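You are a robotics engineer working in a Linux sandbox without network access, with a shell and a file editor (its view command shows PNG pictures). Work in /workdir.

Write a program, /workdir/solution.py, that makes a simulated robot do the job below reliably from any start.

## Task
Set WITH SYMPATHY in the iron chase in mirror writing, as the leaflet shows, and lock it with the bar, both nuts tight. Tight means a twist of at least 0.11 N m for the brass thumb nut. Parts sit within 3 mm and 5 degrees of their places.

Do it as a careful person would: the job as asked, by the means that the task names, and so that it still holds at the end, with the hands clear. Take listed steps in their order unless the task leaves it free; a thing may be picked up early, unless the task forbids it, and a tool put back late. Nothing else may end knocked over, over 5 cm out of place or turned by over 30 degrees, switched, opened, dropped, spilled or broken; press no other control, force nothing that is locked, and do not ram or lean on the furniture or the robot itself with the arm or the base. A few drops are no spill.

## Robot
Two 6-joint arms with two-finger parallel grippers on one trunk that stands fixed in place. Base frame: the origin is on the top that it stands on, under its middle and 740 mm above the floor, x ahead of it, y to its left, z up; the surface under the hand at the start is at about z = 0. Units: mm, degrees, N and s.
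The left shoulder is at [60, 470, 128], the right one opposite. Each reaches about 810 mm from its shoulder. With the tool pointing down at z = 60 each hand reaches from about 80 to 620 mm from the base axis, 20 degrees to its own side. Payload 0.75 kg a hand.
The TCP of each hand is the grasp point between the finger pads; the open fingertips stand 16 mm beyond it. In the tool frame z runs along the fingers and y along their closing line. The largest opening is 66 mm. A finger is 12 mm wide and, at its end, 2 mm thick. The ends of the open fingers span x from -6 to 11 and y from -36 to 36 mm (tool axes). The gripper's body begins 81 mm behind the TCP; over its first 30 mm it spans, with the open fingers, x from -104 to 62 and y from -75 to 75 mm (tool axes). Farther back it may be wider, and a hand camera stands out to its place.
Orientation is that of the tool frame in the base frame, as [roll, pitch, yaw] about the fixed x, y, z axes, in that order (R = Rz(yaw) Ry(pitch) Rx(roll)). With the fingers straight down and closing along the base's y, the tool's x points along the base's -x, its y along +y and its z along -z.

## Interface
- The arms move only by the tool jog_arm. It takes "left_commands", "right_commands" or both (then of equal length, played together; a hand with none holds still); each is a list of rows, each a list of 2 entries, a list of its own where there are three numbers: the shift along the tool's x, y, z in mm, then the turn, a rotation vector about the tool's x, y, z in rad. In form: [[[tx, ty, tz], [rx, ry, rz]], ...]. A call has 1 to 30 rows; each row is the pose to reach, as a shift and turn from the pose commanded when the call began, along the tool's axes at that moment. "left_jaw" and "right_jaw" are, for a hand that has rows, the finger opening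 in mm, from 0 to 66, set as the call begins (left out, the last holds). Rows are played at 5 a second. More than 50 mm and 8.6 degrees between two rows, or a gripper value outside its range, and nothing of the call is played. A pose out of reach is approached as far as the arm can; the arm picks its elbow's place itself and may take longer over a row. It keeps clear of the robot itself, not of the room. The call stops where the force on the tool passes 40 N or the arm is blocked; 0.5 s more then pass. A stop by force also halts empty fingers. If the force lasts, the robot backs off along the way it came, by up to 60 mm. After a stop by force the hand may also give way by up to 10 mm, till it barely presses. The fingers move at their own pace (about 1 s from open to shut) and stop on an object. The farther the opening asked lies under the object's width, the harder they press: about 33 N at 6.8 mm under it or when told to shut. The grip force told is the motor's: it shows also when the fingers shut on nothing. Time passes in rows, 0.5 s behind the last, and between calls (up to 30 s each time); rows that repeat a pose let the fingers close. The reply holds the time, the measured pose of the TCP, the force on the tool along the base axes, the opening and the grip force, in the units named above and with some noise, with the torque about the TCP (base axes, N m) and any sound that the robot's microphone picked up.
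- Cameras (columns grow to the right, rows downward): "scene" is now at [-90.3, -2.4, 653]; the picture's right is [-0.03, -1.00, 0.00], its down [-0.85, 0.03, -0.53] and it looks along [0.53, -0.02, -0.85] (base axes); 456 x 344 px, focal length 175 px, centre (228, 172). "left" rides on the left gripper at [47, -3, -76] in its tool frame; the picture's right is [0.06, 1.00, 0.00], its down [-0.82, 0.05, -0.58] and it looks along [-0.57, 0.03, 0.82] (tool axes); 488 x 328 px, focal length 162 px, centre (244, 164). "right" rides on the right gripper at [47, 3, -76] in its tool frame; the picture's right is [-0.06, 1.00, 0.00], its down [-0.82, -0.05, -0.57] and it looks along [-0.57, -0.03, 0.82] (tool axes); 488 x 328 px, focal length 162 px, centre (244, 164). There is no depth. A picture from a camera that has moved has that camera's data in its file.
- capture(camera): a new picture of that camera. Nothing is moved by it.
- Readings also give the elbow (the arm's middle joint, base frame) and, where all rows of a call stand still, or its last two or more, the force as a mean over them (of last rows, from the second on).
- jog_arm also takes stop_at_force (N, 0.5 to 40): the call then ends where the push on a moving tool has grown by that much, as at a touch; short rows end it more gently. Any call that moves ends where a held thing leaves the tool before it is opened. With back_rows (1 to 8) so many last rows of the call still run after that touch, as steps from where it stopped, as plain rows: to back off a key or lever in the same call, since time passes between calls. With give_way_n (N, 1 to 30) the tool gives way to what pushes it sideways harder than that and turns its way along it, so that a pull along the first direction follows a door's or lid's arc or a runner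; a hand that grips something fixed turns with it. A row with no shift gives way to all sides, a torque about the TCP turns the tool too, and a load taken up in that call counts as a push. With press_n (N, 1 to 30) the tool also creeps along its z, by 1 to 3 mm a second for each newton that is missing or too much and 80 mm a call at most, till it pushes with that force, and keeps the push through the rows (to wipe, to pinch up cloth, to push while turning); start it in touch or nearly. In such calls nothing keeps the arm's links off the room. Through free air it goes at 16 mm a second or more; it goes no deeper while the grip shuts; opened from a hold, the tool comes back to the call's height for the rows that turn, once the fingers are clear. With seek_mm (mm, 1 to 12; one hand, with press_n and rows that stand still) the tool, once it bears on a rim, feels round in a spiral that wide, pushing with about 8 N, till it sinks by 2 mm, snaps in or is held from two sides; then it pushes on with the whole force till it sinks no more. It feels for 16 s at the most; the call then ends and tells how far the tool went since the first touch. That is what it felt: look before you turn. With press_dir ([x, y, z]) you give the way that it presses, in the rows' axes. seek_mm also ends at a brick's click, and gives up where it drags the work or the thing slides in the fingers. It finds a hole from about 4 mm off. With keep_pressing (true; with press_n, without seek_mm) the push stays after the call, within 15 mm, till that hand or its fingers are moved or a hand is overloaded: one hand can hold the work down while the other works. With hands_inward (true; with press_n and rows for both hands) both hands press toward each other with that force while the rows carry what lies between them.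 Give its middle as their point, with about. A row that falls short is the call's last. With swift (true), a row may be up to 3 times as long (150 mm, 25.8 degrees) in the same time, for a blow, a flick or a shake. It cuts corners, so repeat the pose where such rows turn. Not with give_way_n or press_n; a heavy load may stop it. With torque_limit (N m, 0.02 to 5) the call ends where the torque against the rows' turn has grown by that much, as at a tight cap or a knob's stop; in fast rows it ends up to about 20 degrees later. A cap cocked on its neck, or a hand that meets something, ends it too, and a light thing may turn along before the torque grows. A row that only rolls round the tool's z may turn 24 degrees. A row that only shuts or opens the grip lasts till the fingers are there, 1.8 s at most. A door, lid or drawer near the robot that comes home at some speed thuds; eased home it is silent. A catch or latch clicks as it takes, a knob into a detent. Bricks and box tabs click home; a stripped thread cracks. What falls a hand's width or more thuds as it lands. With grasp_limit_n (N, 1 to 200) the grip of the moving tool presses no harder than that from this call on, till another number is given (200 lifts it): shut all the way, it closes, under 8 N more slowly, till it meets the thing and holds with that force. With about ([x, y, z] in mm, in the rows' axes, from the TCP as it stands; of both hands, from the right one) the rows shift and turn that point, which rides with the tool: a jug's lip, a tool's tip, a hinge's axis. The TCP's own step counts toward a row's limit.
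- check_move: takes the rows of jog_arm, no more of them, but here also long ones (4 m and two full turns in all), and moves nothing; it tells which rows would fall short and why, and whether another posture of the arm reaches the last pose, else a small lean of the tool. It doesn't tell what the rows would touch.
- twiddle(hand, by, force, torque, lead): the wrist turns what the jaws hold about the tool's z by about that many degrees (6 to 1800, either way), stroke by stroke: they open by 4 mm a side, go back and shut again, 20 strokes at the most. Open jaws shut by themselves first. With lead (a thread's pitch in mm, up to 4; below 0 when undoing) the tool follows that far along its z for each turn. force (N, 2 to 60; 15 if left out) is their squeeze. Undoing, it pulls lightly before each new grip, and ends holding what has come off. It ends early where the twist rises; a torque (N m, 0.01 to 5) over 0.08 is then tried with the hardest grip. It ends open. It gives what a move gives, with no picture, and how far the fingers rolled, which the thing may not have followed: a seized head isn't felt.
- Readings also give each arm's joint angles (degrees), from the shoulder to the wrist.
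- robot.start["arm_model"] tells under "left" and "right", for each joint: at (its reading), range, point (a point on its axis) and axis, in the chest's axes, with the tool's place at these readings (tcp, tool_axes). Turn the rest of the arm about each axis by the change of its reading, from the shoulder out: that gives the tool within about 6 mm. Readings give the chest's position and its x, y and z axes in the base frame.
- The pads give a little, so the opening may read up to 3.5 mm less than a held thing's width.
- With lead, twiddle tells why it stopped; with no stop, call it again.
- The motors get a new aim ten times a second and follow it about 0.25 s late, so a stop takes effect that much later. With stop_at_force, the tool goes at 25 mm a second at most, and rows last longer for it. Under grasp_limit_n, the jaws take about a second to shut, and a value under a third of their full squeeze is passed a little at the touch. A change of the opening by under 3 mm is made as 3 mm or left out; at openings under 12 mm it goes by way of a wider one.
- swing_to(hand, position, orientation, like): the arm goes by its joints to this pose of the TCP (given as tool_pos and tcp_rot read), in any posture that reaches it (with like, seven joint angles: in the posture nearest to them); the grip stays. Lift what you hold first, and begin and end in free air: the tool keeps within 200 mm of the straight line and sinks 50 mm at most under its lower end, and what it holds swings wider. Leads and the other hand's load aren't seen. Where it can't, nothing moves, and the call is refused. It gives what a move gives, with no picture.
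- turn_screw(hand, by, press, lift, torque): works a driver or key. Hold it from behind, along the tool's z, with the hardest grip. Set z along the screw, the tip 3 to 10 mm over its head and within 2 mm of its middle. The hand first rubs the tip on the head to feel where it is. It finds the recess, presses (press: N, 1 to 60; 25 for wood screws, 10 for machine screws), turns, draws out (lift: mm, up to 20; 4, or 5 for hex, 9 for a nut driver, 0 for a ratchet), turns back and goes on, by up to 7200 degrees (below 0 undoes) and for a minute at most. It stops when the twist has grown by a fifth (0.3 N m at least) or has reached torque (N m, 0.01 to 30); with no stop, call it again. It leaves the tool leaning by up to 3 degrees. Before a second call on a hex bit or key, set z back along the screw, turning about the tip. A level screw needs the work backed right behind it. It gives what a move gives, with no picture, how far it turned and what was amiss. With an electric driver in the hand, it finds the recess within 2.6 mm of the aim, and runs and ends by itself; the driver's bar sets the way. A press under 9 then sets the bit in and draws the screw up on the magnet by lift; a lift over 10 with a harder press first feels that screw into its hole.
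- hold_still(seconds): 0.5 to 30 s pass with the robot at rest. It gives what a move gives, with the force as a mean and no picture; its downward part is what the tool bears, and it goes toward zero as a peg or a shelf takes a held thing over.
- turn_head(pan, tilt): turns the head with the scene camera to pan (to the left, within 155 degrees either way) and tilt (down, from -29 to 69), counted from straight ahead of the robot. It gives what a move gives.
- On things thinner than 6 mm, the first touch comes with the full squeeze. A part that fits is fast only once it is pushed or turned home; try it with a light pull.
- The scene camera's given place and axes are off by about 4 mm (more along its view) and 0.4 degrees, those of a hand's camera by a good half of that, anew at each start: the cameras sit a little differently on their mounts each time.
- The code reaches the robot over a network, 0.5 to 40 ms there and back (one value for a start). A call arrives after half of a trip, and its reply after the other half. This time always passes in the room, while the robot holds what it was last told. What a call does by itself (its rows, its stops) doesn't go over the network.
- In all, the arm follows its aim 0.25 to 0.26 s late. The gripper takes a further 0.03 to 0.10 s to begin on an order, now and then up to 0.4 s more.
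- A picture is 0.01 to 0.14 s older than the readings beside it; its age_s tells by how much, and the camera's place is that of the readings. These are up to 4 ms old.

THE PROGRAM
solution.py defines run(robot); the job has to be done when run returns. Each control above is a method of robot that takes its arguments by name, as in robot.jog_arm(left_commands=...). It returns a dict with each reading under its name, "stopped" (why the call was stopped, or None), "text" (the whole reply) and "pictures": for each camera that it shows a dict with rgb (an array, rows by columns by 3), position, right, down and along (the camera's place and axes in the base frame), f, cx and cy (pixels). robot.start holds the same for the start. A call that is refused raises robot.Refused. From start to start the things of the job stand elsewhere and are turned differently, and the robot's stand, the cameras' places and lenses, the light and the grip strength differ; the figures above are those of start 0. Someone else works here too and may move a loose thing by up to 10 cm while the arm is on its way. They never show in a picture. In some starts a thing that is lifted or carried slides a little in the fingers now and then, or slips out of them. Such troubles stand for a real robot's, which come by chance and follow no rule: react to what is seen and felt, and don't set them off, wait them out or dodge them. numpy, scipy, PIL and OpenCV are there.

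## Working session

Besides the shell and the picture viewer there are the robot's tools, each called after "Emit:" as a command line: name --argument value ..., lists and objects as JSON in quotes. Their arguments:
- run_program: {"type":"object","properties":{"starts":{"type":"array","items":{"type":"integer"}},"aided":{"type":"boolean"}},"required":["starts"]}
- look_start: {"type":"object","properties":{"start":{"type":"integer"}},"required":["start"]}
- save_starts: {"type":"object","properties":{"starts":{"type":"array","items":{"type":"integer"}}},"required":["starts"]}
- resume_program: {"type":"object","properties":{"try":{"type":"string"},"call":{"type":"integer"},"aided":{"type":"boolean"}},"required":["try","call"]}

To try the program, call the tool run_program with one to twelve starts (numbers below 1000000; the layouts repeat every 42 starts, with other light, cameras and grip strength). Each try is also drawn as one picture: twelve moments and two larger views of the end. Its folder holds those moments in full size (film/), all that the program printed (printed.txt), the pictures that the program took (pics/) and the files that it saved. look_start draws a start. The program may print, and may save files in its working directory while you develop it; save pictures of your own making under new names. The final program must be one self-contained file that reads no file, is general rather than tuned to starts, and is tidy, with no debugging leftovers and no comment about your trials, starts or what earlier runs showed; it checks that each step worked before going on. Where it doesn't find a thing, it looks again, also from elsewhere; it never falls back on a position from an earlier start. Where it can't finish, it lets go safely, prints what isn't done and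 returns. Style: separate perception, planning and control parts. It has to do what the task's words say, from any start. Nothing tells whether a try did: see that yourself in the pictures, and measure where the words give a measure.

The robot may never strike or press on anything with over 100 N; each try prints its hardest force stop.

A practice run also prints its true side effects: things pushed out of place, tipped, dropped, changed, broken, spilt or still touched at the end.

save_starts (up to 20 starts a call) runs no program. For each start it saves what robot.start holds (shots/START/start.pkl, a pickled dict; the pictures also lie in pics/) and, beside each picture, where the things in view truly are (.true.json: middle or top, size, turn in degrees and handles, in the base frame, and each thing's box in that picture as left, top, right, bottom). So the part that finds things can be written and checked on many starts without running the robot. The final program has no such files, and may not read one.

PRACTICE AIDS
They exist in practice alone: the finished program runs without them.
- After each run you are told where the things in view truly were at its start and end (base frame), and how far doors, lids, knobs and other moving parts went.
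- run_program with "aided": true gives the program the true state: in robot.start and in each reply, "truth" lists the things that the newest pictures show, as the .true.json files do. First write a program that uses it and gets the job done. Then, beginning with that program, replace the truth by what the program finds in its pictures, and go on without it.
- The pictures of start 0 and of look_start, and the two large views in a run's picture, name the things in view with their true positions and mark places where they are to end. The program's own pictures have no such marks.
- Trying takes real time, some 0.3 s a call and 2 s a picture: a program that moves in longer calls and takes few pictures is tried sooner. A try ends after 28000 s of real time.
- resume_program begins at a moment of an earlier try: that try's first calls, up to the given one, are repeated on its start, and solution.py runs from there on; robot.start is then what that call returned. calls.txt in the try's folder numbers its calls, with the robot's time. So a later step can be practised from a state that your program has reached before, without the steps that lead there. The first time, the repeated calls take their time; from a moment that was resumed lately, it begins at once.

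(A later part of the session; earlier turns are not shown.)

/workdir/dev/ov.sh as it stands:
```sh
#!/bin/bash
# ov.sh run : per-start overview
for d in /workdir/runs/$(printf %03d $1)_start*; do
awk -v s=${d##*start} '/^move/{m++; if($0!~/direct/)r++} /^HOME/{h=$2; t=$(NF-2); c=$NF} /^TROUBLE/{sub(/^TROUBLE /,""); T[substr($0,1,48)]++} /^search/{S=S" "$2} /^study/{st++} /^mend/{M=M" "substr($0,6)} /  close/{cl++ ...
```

Emit:
run_program --starts '[125,126,127,128,129,130,131,132,134,135,136,137]' --aided true

```text
start 125: the program ran to its end; ended at 2193 s after 2151 calls; force stops 0; side effects: none; picture: runs/031_start125/film.png
truly, at the start (base frame, mm): iron chase middle [298.0, 35.0, 26.0], turned -90.0 degrees; butterfly block middle [185.0, -143.0, 18.0], turned 67.0 degrees; letter w block middle [245.0, 324.0, 23.0], turned -91.0 degrees; letter i block middle [363.0, -94.0, 23.0], turned 31.0 degrees; letter t block middle [213.0, 202.0, 23.0], turned -127.0 degrees; letter h block middle [250.0, -198.0, 23.0], turned 152.0 degrees; butterfly block middle [170.0, 368.0, 12.0], turned 112.0 degrees; letter s block middle [174.0, 99.0, 15.0], turned 107.0 degrees; letter y block middle [396.0, -342.0, 23.0], turned -108.0 degrees; letter m block middle [300.0, 309.0, 23.0], turned 162.0 degrees; letter p block middle [170.0, -95.0, 10.0], turned -164.0 degrees; letter a block middle [293.0, 463.0, 12.0], turned 42.0 degrees; letter t block middle [305.0, -344.0, 23.0], turned 130.0 degrees; letter h block middle [289.0, 233.0, 23.0], turned 140.0 degrees; letter y block middle [269.0, -124.0, 23.0], turned -147.0 degrees; spacing strip middle [446.0, 351.0, 18.0], turned -52.0 degrees
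truly, at the end (base frame, mm): iron chase middle [298.0, 35.0, 26.0], turned -90.0 degrees; butterfly block middle [335.0, 98.0, 29.0], turned -90.0 degrees; letter w block middle [335.0, 8.0, 29.0], turned -90.0 degrees; letter i block middle [335.0, 28.0, 29.0], turned -90.0 degrees; letter t block middle [335.0, 44.0, 29.0], turned -90.0 degrees; letter h block middle [335.0, 64.0, 29.0], turned -90.0 degrees; butterfly block middle [335.0, -29.0, 29.0], turned -90.0 degrees; letter s block middle [291.0, -42.0, 29.0], turned -90.0 degrees; letter y block middle [396.0, -342.0, 23.0], turned -108.0 degrees; letter m block middle [291.0, 1.0, 29.0], turned -90.0 degrees; letter p block middle [290.0, 25.0, 29.0], turned -90.0 degrees; letter a block middle [291.0, 46.0, 29.0], turned -90.0 degrees; letter t block middle [291.0, 67.0, 29.0], turned -90.0 degrees; letter h block middle [296.0, 215.0, 22.0], turned 54.0 degrees; letter y block middle [291.0, -23.0, 29.0], turned -90.0 degrees; spacing strip middle [313.0, 34.0, 24.0], turned 90.0 degrees
Stopped: the H could not be set
Not in place: H, Y, strip, bar, nut, nut

start 126: the program ran to its end; ended at 1228 s after 1012 calls; force stops 0; side effects: none; picture: runs/031_start126/film.png
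truly, at the start (base frame, mm): iron chase middle [298.0, 35.0, 26.0], turned -90.0 degrees; butterfly block middle [219.0, -358.0, 23.0], turned -98.0 degrees; letter w block middle [169.0, 309.0, 12.0], turned 58.0 degrees; letter i block middle [366.0, -172.0, 23.0], turned -158.0 degrees; letter t block middle [304.0, 192.0, 23.0], turned 179.0 degrees; letter h block middle [236.0, -108.0, 23.0], turned -139.0 degrees; butterfly block middle [264.0, 456.0, 18.0], turned -118.0 degrees; letter s block middle [218.0, 183.0, 23.0], turned 167.0 degrees; letter y block middle [338.0, -239.0, 23.0], turned 2.0 degrees; letter m block middle [201.0, 124.0, 23.0], turned 168.0 degrees; letter p block middle [158.0, -366.0, 12.0], turned -95.0 degrees; letter a block middle [266.0, 375.0, 23.0], turned 10.0 degrees; letter t block middle [464.0, -191.0, 23.0], turned 59.0 degrees; letter h block middle [431.0, 168.0, 23.0], turned -179.0 degrees; letter y block middle [158.0, -75.0, 12.0], turned -166.0 degrees; spacing strip middle [422.0, 315.0, 18.0], turned -123.0 degrees
truly, at the end (base frame, mm): iron chase middle [298.0, 35.0, 26.0], turned -90.0 degrees; butterfly block middle [335.0, -29.0, 29.0], turned -90.0 degrees; letter w block middle [335.0, 7.0, 29.0], turned -90.0 degrees; letter i block middle [335.0, 28.0, 29.0], turned 90.0 degrees; letter t block middle [335.0, 43.0, 29.0], turned -90.0 degrees; letter h block middle [335.0, 64.0, 29.0], turned -90.0 degrees; butterfly block middle [335.0, 98.0, 29.0], turned -90.0 degrees; letter s block middle [291.0, -43.0, 29.0], turned -90.0 degrees; letter y block middle [291.0, 109.0, 29.0], turned -90.0 degrees; letter m block middle [291.0, 1.0, 29.0], turned -90.0 degrees; letter p block middle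 [291.0, 24.0, 29.0], turned -90.0 degrees; letter a block middle [291.0, 46.0, 29.0], turned -90.0 degrees; letter t block middle [291.0, 67.0, 29.0], turned -90.0 degrees; letter h block middle [291.0, 87.0, 29.0], turned -90.0 degrees; letter y block middle [291.0, -23.0, 29.0], turned -90.0 degrees; spacing strip middle [313.0, 34.0, 24.0], turned -90.0 degrees
Stopped: the strip could not be set
Not in place: strip, bar, nut, nut

start 127: the program ran to its end; ended at 2010 s after 1652 calls; force stops 0; side effects: none; picture: runs/031_start127/film.png
truly, at the start (base frame, mm): iron chase middle [298.0, 35.0, 26.0], turned -90.0 degrees; butterfly block middle [155.0, -265.0, 12.0], turned -42.0 degrees; letter w block middle [158.0, 322.0, 12.0], turned -112.0 degrees; letter i block middle [281.0, -116.0, 23.0], turned 146.0 degrees; letter t block middle [436.0, 175.0, 23.0], turned 101.0 degrees; letter h block middle [171.0, -319.0, 11.0], turned -2.0 degrees; butterfly block middle [293.0, 360.0, 23.0], turned 80.0 degrees; letter s block middle [289.0, 253.0, 23.0], turned 91.0 degrees; letter y block middle [296.0, -229.0, 23.0], turned -162.0 degrees; letter m block middle [342.0, 307.0, 23.0], turned -170.0 degrees; letter p block middle [151.0, 23.0, 12.0], turned -172.0 degrees; letter a block middle [238.0, 454.0, 12.0], turned -22.0 degrees; letter t block middle [447.0, -250.0, 23.0], turned 76.0 degrees; letter h block middle [226.0, 245.0, 23.0], turned 53.0 degrees; letter y block middle [181.0, -147.0, 12.0], turned 69.0 degrees; spacing strip middle [462.0, 312.0, 18.0], turned -146.0 degrees
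truly, at the end (base frame, mm): iron chase middle [297.0, 35.0, 26.0], turned -90.0 degrees; butterfly block middle [335.0, 97.0, 29.0], turned -90.0 degrees; letter w block middle [335.0, 8.0, 29.0], turned -90.0 degrees; letter i block middle [335.0, 28.0, 29.0], turned -90.0 degrees; letter t block middle [335.0, 44.0, 29.0], turned -90.0 degrees; letter h block middle [292.0, 88.0, 29.0], turned -90.0 degrees; butterfly block middle [334.0, -29.0, 29.0], turned -90.0 degrees; letter s block middle [291.0, -42.0, 29.0], turned -90.0 degrees; letter y block middle [292.0, -23.0, 29.0], turned -90.0 degrees; letter m block middle [292.0, 1.0, 29.0], turned -90.0 degrees; letter p block middle [292.0, 25.0, 29.0], turned -90.0 degrees; letter a block middle [292.0, 46.0, 29.0], turned -90.0 degrees; letter t block middle [292.0, 67.0, 29.0], turned -90.0 degrees; letter h block middle [335.0, 64.0, 29.0], turned -90.0 degrees; letter y block middle [292.0, 111.0, 29.0], turned -90.0 degrees; spacing strip middle [313.0, 34.0, 24.0], turned -90.0 degrees
Set and locked.

start 128: the program ran to its end; ended at 1244 s after 1079 calls; force stops 0; side effects: none; picture: runs/031_start128/film.png
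truly, at the start (base frame, mm): iron chase middle [297.0, 85.0, 26.0], turned -90.0 degrees; butterfly block middle [225.0, -70.0, 23.0], turned 57.0 degrees; letter w block middle [189.0, 371.0, 19.0], turned 113.0 degrees; letter i block middle [346.0, -82.0, 23.0], turned -171.0 degrees; letter t block middle [431.0, 324.0, 23.0], turned -94.0 degrees; letter h block middle [154.0, -67.0, 12.0], turned 143.0 degrees; butterfly block middle [180.0, 437.0, 12.0], turned 88.0 degrees; letter s block middle [284.0, 234.0, 23.0], turned -26.0 degrees; letter y block middle [292.0, -233.0, 23.0], turned -156.0 degrees; letter m block middle [334.0, 274.0, 23.0], turned -79.0 degrees; letter p block middle [170.0, -245.0, 12.0], turned 84.0 degrees; letter a block middle [187.0, 507.0, 12.0], turned -6.0 degrees; letter t block middle [502.0, -168.0, 10.0], turned 4.0 degrees; letter h block middle [218.0, 292.0, 23.0], turned -161.0 degrees; letter y block middle [248.0, -345.0, 11.0], turned 39.0 degrees; spacing strip middle [381.0, 435.0, 18.0], turned -111.0 degrees
truly, at the end (base frame, mm): iron chase middle [298.0, 85.0, 26.0], turned -90.0 degrees; butterfly block middle [335.0, 21.0, 29.0], turned -90.0 degrees; letter w block middle [335.0, 58.0, 29.0], turned -90.0 degrees; letter i block middle [335.0, 78.0, 29.0], turned 90.0 degrees; letter t block middle [335.0, 94.0, 29.0], turned -90.0 degrees; letter h block middle [291.0, 138.0, 29.0], turned -90.0 degrees; butterfly block middle [335.0, 148.0, 29.0], turned -90.0 degrees; letter s block middle [291.0, 8.0, 29.0], turned -90.0 degrees; letter y block middle [291.0, 27.0, 29.0], turned -90.0 degrees; letter m block middle [291.0, 51.0, 29.0], turned -90.0 degrees; letter p block middle [291.0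, 75.0, 29.0], turned -90.0 degrees; letter a block middle [291.0, 96.0, 29.0], turned -90.0 degrees; letter t block middle [291.0, 117.0, 29.0], turned -90.0 degrees; letter h block middle [335.0, 114.0, 29.0], turned -90.0 degrees; letter y block middle [291.0, 159.0, 29.0], turned -90.0 degrees; spacing strip middle [313.0, 84.0, 24.0], turned -90.0 degrees
Stopped: the strip could not be set
Not in place: strip, bar, nut, nut

start 129: the program ran to its end; ended at 1483 s after 1288 calls; force stops 0; side effects: none; picture: runs/031_start129/film.png
truly, at the start (base frame, mm): iron chase middle [297.0, 235.0, 26.0], turned -90.0 degrees; butterfly block middle [148.0, 52.0, 12.0], turned 97.0 degrees; letter w block middle [310.0, 524.0, 23.0], turned -154.0 degrees; letter i block middle [451.0, 120.0, 23.0], turned -4.0 degrees; letter t block middle [377.0, 407.0, 23.0], turned 56.0 degrees; letter h block middle [246.0, -158.0, 23.0], turned 116.0 degrees; butterfly block middle [167.0, 581.0, 12.0], turned 138.0 degrees; letter s block middle [210.0, 405.0, 23.0], turned 103.0 degrees; letter y block middle [326.0, -138.0, 23.0], turned -127.0 degrees; letter m block middle [434.0, 445.0, 23.0], turned 145.0 degrees; letter p block middle [164.0, -113.0, 12.0], turned -6.0 degrees; letter a block middle [236.0, 619.0, 23.0], turned 0.0 degrees; letter t block middle [422.0, -40.0, 23.0], turned 51.0 degrees; letter h block middle [189.0, 479.0, 18.0], turned 121.0 degrees; letter y block middle [166.0, -19.0, 12.0], turned -4.0 degrees; spacing strip middle [383.0, 613.0, 18.0], turned 168.0 degrees
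truly, at the end (base frame, mm): iron chase middle [298.0, 234.0, 26.0], turned -90.0 degrees; butterfly block middle [336.0, 296.0, 29.0], turned -90.0 degrees; letter w block middle [336.0, 207.0, 29.0], turned -90.0 degrees; letter i block middle [336.0, 227.0, 29.0], turned -90.0 degrees; letter t block middle [336.0, 243.0, 29.0], turned -90.0 degrees; letter h block middle [336.0, 263.0, 29.0], turned -90.0 degrees; butterfly block middle [336.0, 170.0, 29.0], turned -90.0 degrees; letter s block middle [291.0, 157.0, 29.0], turned -90.0 degrees; letter y block middle [292.0, 309.0, 29.0], turned -90.0 degrees; letter m block middle [292.0, 200.0, 29.0], turned -90.0 degrees; letter p block middle [292.0, 224.0, 29.0], turned -90.0 degrees; letter a block middle [292.0, 245.0, 29.0], turned -90.0 degrees; letter t block middle [292.0, 266.0, 29.0], turned -90.0 degrees; letter h block middle [292.0, 287.0, 29.0], turned -90.0 degrees; letter y block middle [292.0, 176.0, 29.0], turned -90.0 degrees; spacing strip middle [314.0, 233.0, 24.0], turned -90.0 degrees
Set and locked.

start 130: the program ran to its end; ended at 2523 s after 2158 calls; force stops 0; side effects: none; picture: runs/031_start130/film.png
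truly, at the start (base frame, mm): iron chase middle [297.0, 135.0, 26.0], turned -90.0 degrees; butterfly block middle [151.0, 33.0, 12.0], turned 23.0 degrees; letter w block middle [281.0, 415.0, 23.0], turned -39.0 degrees; letter i block middle [292.0, -54.0, 23.0], turned -98.0 degrees; letter t block middle [218.0, 402.0, 23.0], turned 124.0 degrees; letter h block middle [184.0, -184.0, 17.0], turned -87.0 degrees; butterfly block middle [300.0, 521.0, 23.0], turned -143.0 degrees; letter s block middle [221.0, 271.0, 23.0], turned -62.0 degrees; letter y block middle [475.0, -127.0, 23.0], turned -45.0 degrees; letter m block middle [434.0, 390.0, 23.0], turned 120.0 degrees; letter p block middle [221.0, -91.0, 23.0], turned 19.0 degrees; letter a block middle [181.0, 531.0, 12.0], turned -73.0 degrees; letter t block middle [342.0, -140.0, 23.0], turned 19.0 degrees; letter h block middle [163.0, 318.0, 11.0], turned -76.0 degrees; letter y block middle [162.0, -71.0, 12.0], turned -88.0 degrees; spacing strip middle [444.0, 462.0, 18.0], turned -165.0 degrees
truly, at the end (base frame, mm): iron chase middle [298.0, 135.0, 26.0], turned -90.0 degrees; butterfly block middle [335.0, 199.0, 29.0], turned -90.0 degrees; letter w block middle [335.0, 108.0, 29.0], turned -90.0 degrees; letter i block middle [335.0, 128.0, 29.0], turned -90.0 degrees; letter t block middle [335.0, 144.0, 29.0], turned -90.0 degrees; letter h block middle [335.0, 164.0, 29.0], turned -90.0 degrees; butterfly block middle [335.0, 71.0, 29.0], turned -90.0 degrees; letter s block middle [292.0, 58.0, 29.0], turned -90.0 degrees; letter y block middle [292.0, 209.0, 29.0], turned -90.0 degrees; letter m block middle [292.0, 101.0, 29.0], turned -90.0 degrees; letter p block middle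 [292.0, 125.0, 29.0], turned -90.0 degrees; letter a block middle [292.0, 146.0, 29.0], turned -90.0 degrees; letter t block middle [292.0, 167.0, 29.0], turned -90.0 degrees; letter h block middle [292.0, 188.0, 29.0], turned -90.0 degrees; letter y block middle [292.0, 77.0, 29.0], turned -90.0 degrees; spacing strip middle [314.0, 134.0, 24.0], turned -90.0 degrees
Set and locked.

start 131: the program ran to its end; ended at 1443 s after 1157 calls; force stops 0; side effects: none; picture: runs/031_start131/film.png
truly, at the start (base frame, mm): iron chase middle [297.0, 35.0, 26.0], turned -90.0 degrees; butterfly block middle [184.0, 94.0, 18.0], turned -42.0 degrees; letter w block middle [245.0, 324.0, 23.0], turned -91.0 degrees; letter i block middle [324.0, -173.0, 23.0], turned -8.0 degrees; letter t block middle [286.0, 233.0, 23.0], turned 60.0 degrees; letter h block middle [219.0, -357.0, 23.0], turned 133.0 degrees; butterfly block middle [166.0, 374.0, 12.0], turned 100.0 degrees; letter s block middle [230.0, 213.0, 23.0], turned 127.0 degrees; letter y block middle [337.0, -353.0, 23.0], turned 32.0 degrees; letter m block middle [348.0, 262.0, 23.0], turned -11.0 degrees; letter p block middle [187.0, -171.0, 18.0], turned 126.0 degrees; letter a block middle [279.0, 417.0, 23.0], turned 142.0 degrees; letter t block middle [430.0, -221.0, 23.0], turned 35.0 degrees; letter h block middle [235.0, 275.0, 23.0], turned -38.0 degrees; letter y block middle [177.0, -296.0, 12.0], turned -147.0 degrees; spacing strip middle [373.0, 389.0, 18.0], turned 101.0 degrees
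truly, at the end (base frame, mm): iron chase middle [296.0, 36.0, 26.0], turned -91.0 degrees; butterfly block middle [335.0, 98.0, 29.0], turned -91.0 degrees; letter w block middle [333.0, 8.0, 29.0], turned -91.0 degrees; letter i block middle [333.0, 28.0, 29.0], turned -91.0 degrees; letter t block middle [334.0, 44.0, 29.0], turned -91.0 degrees; letter h block middle [334.0, 64.0, 29.0], turned -91.0 degrees; butterfly block middle [333.0, -29.0, 29.0], turned -91.0 degrees; letter s block middle [288.0, -41.0, 29.0], turned -91.0 degrees; letter y block middle [289.0, -22.0, 29.0], turned -91.0 degrees; letter m block middle [289.0, 2.0, 29.0], turned -91.0 degrees; letter p block middle [289.0, 26.0, 29.0], turned -91.0 degrees; letter a block middle [290.0, 48.0, 29.0], turned -91.0 degrees; letter t block middle [290.0, 69.0, 29.0], turned -91.0 degrees; letter h block middle [290.0, 89.0, 29.0], turned -91.0 degrees; letter y block middle [291.0, 111.0, 29.0], turned -91.0 degrees; spacing strip middle [312.0, 35.0, 24.0], turned 89.0 degrees
Set and locked.

start 132: the program ran to its end; ended at 1487 s after 1594 calls; force stops 0; side effects: none; picture: runs/031_start132/film.png
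truly, at the start (base frame, mm): iron chase middle [298.0, 85.0, 26.0], turned -90.0 degrees; butterfly block middle [182.0, -139.0, 16.0], turned -90.0 degrees; letter w block middle [157.0, 372.0, 12.0], turned -148.0 degrees; letter i block middle [454.0, -97.0, 23.0], turned -9.0 degrees; letter t block middle [344.0, 258.0, 23.0], turned -26.0 degrees; letter h block middle [256.0, -313.0, 23.0], turned -160.0 degrees; butterfly block middle [198.0, 512.0, 12.0], turned -13.0 degrees; letter s block middle [372.0, 329.0, 23.0], turned 167.0 degrees; letter y block middle [440.0, -194.0, 23.0], turned 44.0 degrees; letter m block middle [291.0, 286.0, 23.0], turned 55.0 degrees; letter p block middle [171.0, -74.0, 12.0], turned -176.0 degrees; letter a block middle [306.0, 504.0, 12.0], turned 20.0 degrees; letter t block middle [323.0, -283.0, 23.0], turned -146.0 degrees; letter h block middle [170.0, 209.0, 11.0], turned -129.0 degrees; letter y block middle [168.0, -288.0, 11.0], turned 44.0 degrees; spacing strip middle [455.0, 389.0, 18.0], turned 65.0 degrees
truly, at the end (base frame, mm): iron chase middle [298.0, 85.0, 26.0], turned -90.0 degrees; butterfly block middle [335.0, 21.0, 29.0], turned -90.0 degrees; letter w block middle [335.0, 57.0, 29.0], turned -90.0 degrees; letter i block middle [335.0, 78.0, 29.0], turned 90.0 degrees; letter t block middle [335.0, 93.0, 29.0], turned -90.0 degrees; letter h block middle [335.0, 114.0, 29.0], turned -90.0 degrees; butterfly block middle [335.0, 147.0, 29.0], turned -90.0 degrees; letter s block middle [289.0, 7.0, 29.0], turned -90.0 degrees; letter y block middle [291.0, 27.0, 29.0], turned -90.0 degrees; letter m block middle [291.0, 51.0, 29.0], turned -90.0 degrees; letter p block middle [291.0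, 74.0, 29.0], turned -90.0 degrees; letter a block middle [291.0, 96.0, 29.0], turned -90.0 degrees; letter t block middle [291.0, 118.0, 29.0], turned -90.0 degrees; letter h block middle [82.0, 174.0, 11.0], turned -173.0 degrees; letter y block middle [388.0, -242.0, 23.0], turned -60.0 degrees; spacing strip middle [313.0, 84.0, 24.0], turned 90.0 degrees
Stopped: the H could not be set
Not in place: H, Y, strip, bar, nut, nut

start 134: the program ran to its end; ended at 1583 s after 1309 calls; force stops 0; side effects: none; picture: runs/031_start134/film.png
truly, at the start (base frame, mm): iron chase middle [298.0, -15.0, 26.0], turned -90.0 degrees; butterfly block middle [163.0, -304.0, 12.0], turned -131.0 degrees; letter w block middle [143.0, 292.0, 12.0], turned 3.0 degrees; letter i block middle [466.0, -181.0, 23.0], turned -157.0 degrees; letter t block middle [306.0, 130.0, 23.0], turned 114.0 degrees; letter h block middle [261.0, -159.0, 23.0], turned -18.0 degrees; butterfly block middle [302.0, 379.0, 23.0], turned -66.0 degrees; letter s block middle [205.0, 202.0, 23.0], turned -122.0 degrees; letter y block middle [349.0, -298.0, 23.0], turned 90.0 degrees; letter m block middle [302.0, 255.0, 23.0], turned 27.0 degrees; letter p block middle [174.0, -28.0, 10.0], turned -1.0 degrees; letter a block middle [174.0, 314.0, 12.0], turned -88.0 degrees; letter t block middle [421.0, -236.0, 23.0], turned 180.0 degrees; letter h block middle [279.0, 190.0, 23.0], turned 157.0 degrees; letter y block middle [277.0, -298.0, 23.0], turned -37.0 degrees; spacing strip middle [427.0, 280.0, 18.0], turned -29.0 degrees
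truly, at the end (base frame, mm): iron chase middle [298.0, -15.0, 26.0], turned -90.0 degrees; butterfly block middle [335.0, -79.0, 29.0], turned -90.0 degrees; letter w block middle [321.0, -41.0, 29.0], turned -90.0 degrees; letter i block middle [335.0, -21.0, 29.0], turned -90.0 degrees; letter t block middle [306.0, 130.0, 23.0], turned 114.0 degrees; letter h block middle [335.0, 15.0, 29.0], turned -89.0 degrees; butterfly block middle [322.0, 49.0, 29.0], turned -88.0 degrees; letter s block middle [386.0, -242.0, 23.0], turned -60.0 degrees; letter y block middle [433.0, -91.0, 23.0], turned 180.0 degrees; letter m block middle [302.0, 255.0, 23.0], turned 27.0 degrees; letter p block middle [156.0, 23.0, 10.0], turned 38.0 degrees; letter a block middle [230.0, 308.0, 23.0], turned -26.0 degrees; letter t block middle [335.0, -5.0, 29.0], turned -89.0 degrees; letter h block middle [279.0, 190.0, 23.0], turned 157.0 degrees; letter y block middle [277.0, -298.0, 23.0], turned -37.0 degrees; spacing strip middle [249.0, -216.0, 18.0], turned 150.0 degrees
Stopped: the butterfly could not be set
Not in place: butterfly, W, I, T, H, butterfly, strip, S, Y, M, P, A, T, H, Y, strip, bar, nut, nut

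start 135: the program ran to its end; ended at 2071 s after 2159 calls; force stops 0; side effects: none; picture: runs/031_start135/film.png
truly, at the start (base frame, mm): iron chase middle [298.0, -15.0, 26.0], turned -90.0 degrees; butterfly block middle [251.0, -408.0, 23.0], turned 58.0 degrees; letter w block middle [171.0, 281.0, 12.0], turned -128.0 degrees; letter i block middle [286.0, -208.0, 23.0], turned -14.0 degrees; letter t block middle [172.0, 120.0, 15.0], turned 65.0 degrees; letter h block middle [248.0, -171.0, 23.0], turned 10.0 degrees; butterfly block middle [186.0, 358.0, 19.0], turned 156.0 degrees; letter s block middle [301.0, 254.0, 23.0], turned -35.0 degrees; letter y block middle [338.0, -306.0, 23.0], turned 7.0 degrees; letter m block middle [287.0, 175.0, 23.0], turned -2.0 degrees; letter p block middle [183.0, -408.0, 12.0], turned -28.0 degrees; letter a block middle [262.0, 375.0, 23.0], turned 93.0 degrees; letter t block middle [497.0, -257.0, 17.0], turned -68.0 degrees; letter h block middle [241.0, 242.0, 23.0], turned -128.0 degrees; letter y block middle [206.0, -291.0, 23.0], turned 30.0 degrees; spacing strip middle [388.0, 375.0, 18.0], turned 171.0 degrees
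truly, at the end (base frame, mm): iron chase middle [298.0, -16.0, 26.0], turned -90.0 degrees; butterfly block middle [336.0, -80.0, 29.0], turned -90.0 degrees; letter w block middle [336.0, -43.0, 29.0], turned -90.0 degrees; letter i block middle [336.0, -23.0, 29.0], turned -90.0 degrees; letter t block middle [291.0, 17.0, 29.0], turned -90.0 degrees; letter h block middle [291.0, 38.0, 29.0], turned -90.0 degrees; butterfly block middle [335.0, 47.0, 29.0], turned -90.0 degrees; letter s block middle [292.0, -93.0, 29.0], turned -90.0 degrees; letter y block middle [292.0, -74.0, 29.0], turned -90.0 degrees; letter m block middle [292.0, -50.0, 29.0], turned -90.0 degrees; letter p block middle [291.0, -26.0, 29.0], turned -90.0 degrees; letter a block middle [291.0, -4.0, 29.0], turned -90.0 degrees; letter t block middle [335.0, -7.0, 29.0], turned -90.0 degrees; letter h block middle [335.0, 13.0, 29.0], turned -90.0 degrees; letter y block middle [291.0, 59.0, 29.0], turned -90.0 degrees; spacing strip middle [269.0, -17.0, 24.0], turned -90.0 degrees
Stopped: the nut could not be set
Not in place: nut

start 136: the program ran to its end; ended at 1470 s after 1175 calls; force stops 0; side effects: none; picture: runs/031_start136/film.png
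truly, at the start (base frame, mm): iron chase middle [297.0, 35.0, 26.0], turned -90.0 degrees; butterfly block middle [184.0, -175.0, 18.0], turned 129.0 degrees; letter w block middle [323.0, 469.0, 12.0], turned -116.0 degrees; letter i block middle [315.0, -120.0, 23.0], turned -84.0 degrees; letter t block middle [295.0, 307.0, 23.0], turned 153.0 degrees; letter h block middle [183.0, -339.0, 16.0], turned 89.0 degrees; butterfly block middle [310.0, 360.0, 23.0], turned -159.0 degrees; letter s block middle [245.0, 190.0, 23.0], turned -90.0 degrees; letter y block middle [299.0, -335.0, 23.0], turned -30.0 degrees; letter m block middle [395.0, 171.0, 23.0], turned 22.0 degrees; letter p block middle [187.0, -102.0, 18.0], turned -115.0 degrees; letter a block middle [244.0, 428.0, 23.0], turned -50.0 degrees; letter t block middle [343.0, -214.0, 23.0], turned -71.0 degrees; letter h block middle [333.0, 256.0, 23.0], turned 7.0 degrees; letter y block middle [250.0, -180.0, 23.0], turned -107.0 degrees; spacing strip middle [422.0, 333.0, 18.0], turned 132.0 degrees
truly, at the end (base frame, mm): iron chase middle [298.0, 33.0, 26.0], turned -90.0 degrees; butterfly block middle [335.0, 96.0, 29.0], turned -90.0 degrees; letter w block middle [335.0, 6.0, 29.0], turned -90.0 degrees; letter i block middle [335.0, 27.0, 29.0], turned -90.0 degrees; letter t block middle [335.0, 42.0, 29.0], turned -90.0 degrees; letter h block middle [291.0, 86.0, 29.0], turned -90.0 degrees; butterfly block middle [335.0, -31.0, 29.0], turned -90.0 degrees; letter s block middle [292.0, -44.0, 29.0], turned -90.0 degrees; letter y block middle [291.0, -25.0, 29.0], turned -90.0 degrees; letter m block middle [291.0, -1.0, 29.0], turned -90.0 degrees; letter p block middle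 [291.0, 23.0, 29.0], turned -90.0 degrees; letter a block middle [291.0, 45.0, 29.0], turned -90.0 degrees; letter t block middle [291.0, 66.0, 29.0], turned -90.0 degrees; letter h block middle [335.0, 63.0, 29.0], turned -90.0 degrees; letter y block middle [290.0, 108.0, 29.0], turned -90.0 degrees; spacing strip middle [313.0, 33.0, 24.0], turned -90.0 degrees
Set and locked.

start 137: the program ran to its end; ended at 1397 s after 1094 calls; force stops 0; side effects: none; picture: runs/031_start137/film.png
truly, at the start (base frame, mm): iron chase middle [298.0, 135.0, 26.0], turned -90.0 degrees; butterfly block middle [178.0, -136.0, 12.0], turned 94.0 degrees; letter w block middle [245.0, 424.0, 23.0], turned -91.0 degrees; letter i block middle [359.0, -78.0, 23.0], turned 70.0 degrees; letter t block middle [245.0, 336.0, 23.0], turned 13.0 degrees; letter h block middle [172.0, 109.0, 12.0], turned 38.0 degrees; butterfly block middle [190.0, 553.0, 12.0], turned -3.0 degrees; letter s block middle [205.0, 307.0, 23.0], turned -16.0 degrees; letter y block middle [470.0, -186.0, 23.0], turned 16.0 degrees; letter m block middle [376.0, 269.0, 23.0], turned -52.0 degrees; letter p block middle [211.0, -251.0, 23.0], turned 123.0 degrees; letter a block middle [246.0, 560.0, 12.0], turned -172.0 degrees; letter t block middle [419.0, -155.0, 23.0], turned -9.0 degrees; letter h block middle [315.0, 350.0, 23.0], turned 14.0 degrees; letter y block middle [269.0, -179.0, 23.0], turned 6.0 degrees; spacing strip middle [415.0, 463.0, 18.0], turned -109.0 degrees
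truly, at the end (base frame, mm): iron chase middle [297.0, 135.0, 26.0], turned -90.0 degrees; butterfly block middle [335.0, 198.0, 29.0], turned -90.0 degrees; letter w block middle [334.0, 108.0, 29.0], turned -90.0 degrees; letter i block middle [335.0, 128.0, 29.0], turned 90.0 degrees; letter t block middle [335.0, 144.0, 29.0], turned -90.0 degrees; letter h block middle [291.0, 189.0, 29.0], turned -90.0 degrees; butterfly block middle [334.0, 71.0, 29.0], turned -90.0 degrees; letter s block middle [290.0, 58.0, 29.0], turned -90.0 degrees; letter y block middle [291.0, 210.0, 29.0], turned -90.0 degrees; letter m block middle [290.0, 102.0, 29.0], turned -90.0 degrees; letter p block middle [291.0, 125.0, 29.0], turned -90.0 degrees; letter a block middle [291.0, 147.0, 29.0], turned -90.0 degrees; letter t block middle [291.0, 168.0, 29.0], turned -90.0 degrees; letter h block middle [335.0, 164.0, 29.0], turned -90.0 degrees; letter y block middle [290.0, 78.0, 29.0], turned -90.0 degrees; spacing strip middle [313.0, 134.0, 24.0], turned -90.0 degrees
Set and locked.
```

```bash
cd /workdir; wc -l src/*; dev/ov.sh 31 2>&1 | cut -c1-200 | head -150
```

```text
    96 src/10_geometry.py
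   265 src/20_shapes.py
   312 src/30_camera.py
   458 src/40_parts.py
    57 src/50_chain.py
   318 src/60_plan.py
   197 src/70_arm.py
   694 src/80_job.py
  2397 total
125 L41 home=12 t=1318 cpu=76 moves=40 relays=20 studies=17 close=0 pecks=0 mend [] [] [] [] [] [] [] [] [] [] [] search[ I H butterfly strip Y P T] | 1x the I was not where it had been seen | 6x inje
126 L0 home=14 t=899 cpu=43 moves=29 relays=9 studies=19 close=0 pecks=0 mend [] [] [] [] [] [] [] search[ butterfly H T strip] | 4x injected drop | 1x the strip does not lie flat in the chase | 14x n
127 L1 home=18 t=2000 cpu=98 moves=53 relays=25 studies=11 close=0 pecks=5 mend [] [] [] [] [10] [] [] [] [] [] [] search[ butterfly butterfly I strip S T H Y bar nut nut nut nut] | 1x the right arm w
128 L2 home=14 t=919 cpu=49 moves=30 relays=9 studies=21 close=0 pecks=0 mend [] [] [] [] [] [] [] [] search[ H S T strip] | 3x injected drop | 1x the right arm was stopped: stopped in row 5 (rig | 17
129 L3 home=18 t=1462 cpu=72 moves=37 relays=14 studies=3 close=0 pecks=5 mend [] [] [] [] [] search[ P bar] | 2x the grip on the strip failed | 2x injected drop | 2x no way was found to grip a part |
130 L4 home=18 t=2513 cpu=125 moves=63 relays=30 studies=20 close=0 pecks=3 mend [] [] [] [] [] [] [] [] [] [] [] [] [] [] [] [] [] [] [] [] search[ W I T butterfly strip Y A T H Y nut nut nut nut] | 
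131 L5 home=18 t=1432 cpu=66 moves=38 relays=12 studies=5 close=0 pecks=3 mend [] [] [] [] [] [] [] [] search[ H strip S A Y nut nut] | 6x injected drop | 1x the nut was not where it had been seen | 1
132 L6 home=12 t=718 cpu=39 moves=23 relays=7 studies=4 close=0 pecks=0 mend [] [] [] [] [] [] search[ M T] | 1x injected drop | 1x the left arm was stopped: stopped in row 2 (left
134 L8 home=7 t=417 cpu=35 moves=22 relays=11 studies=41 close=0 pecks=0 mend [] [1, 3, 7] [0] [] [] [] search[ Y strip butterfly butterfly] | 1x the chase is not where it was | 1x injected drop | 1x 
135 L9 home=17 t=1259 cpu=64 moves=36 relays=13 studies=8 close=0 pecks=2 mend [] [] [] [] [] [] [] [] [] [] [] search[ H P T Y nut nut] | 5x injected drop | 1x the right arm was stopped: stopped in r
136 L10 home=18 t=1460 cpu=63 moves=39 relays=17 studies=7 close=0 pecks=7 mend [] [] [] [] [] [] search[ W M nut] | 3x injected drop
137 L11 home=18 t=1388 cpu=57 moves=35 relays=8 studies=2 close=0 pecks=3 mend [] [] [] [] [] [] [] search[ Y M A Y bar] | 5x injected drop | 2x the fingers did not get round a part | 1x the P met som
```

```bash
cd /workdir; cat dev/x_drop.py
```

```text
_take, _rng, _done = Setter.take, None, set()
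def take(self, move):
    global _rng
    _take(self, move)
    _rng = _rng or np.random.default_rng(int(os.getcwd().split('start')[-1]))
    i, arm = self.filled.index(None), move.pick.arm
    if move.rest is not None or i in _done: return
    _done.add(i)
    if _rng.random() > {STRIP: .4, BAR: .6, NUT: .5}.get(move.part.shape, .1 if i < 4 else .25): return
    target = inverse(self.bench.chase.frame) @ move.target
    for k in range(6):
        step = _rng.uniform(-1, 1, 6) * (7, 7, 3, 0, 0, .1) + (0, 0, 46, 0, 0, 0)
        if _rng.random() < .55: step += np.r_[_rng.uniform(-1, 1, 2) * (45, 75) - target[:2, 3], 0, 0, 0, _rng.uniform(-.7, .7)]
        goal = self.bench.chase.frame @ nudged(target, step) @ inverse(arm.held)
        if self.planner.strain(arm, goal) < 8: break
    else: return
    self.scout.travel(arm, goal)
    say('INJECT', i, move.part.shape.name, step * DD, 't', arm.reply['clock'])
    arm.set_jaw(60)
    raise Trouble('injected drop')
Setter.take = take
```

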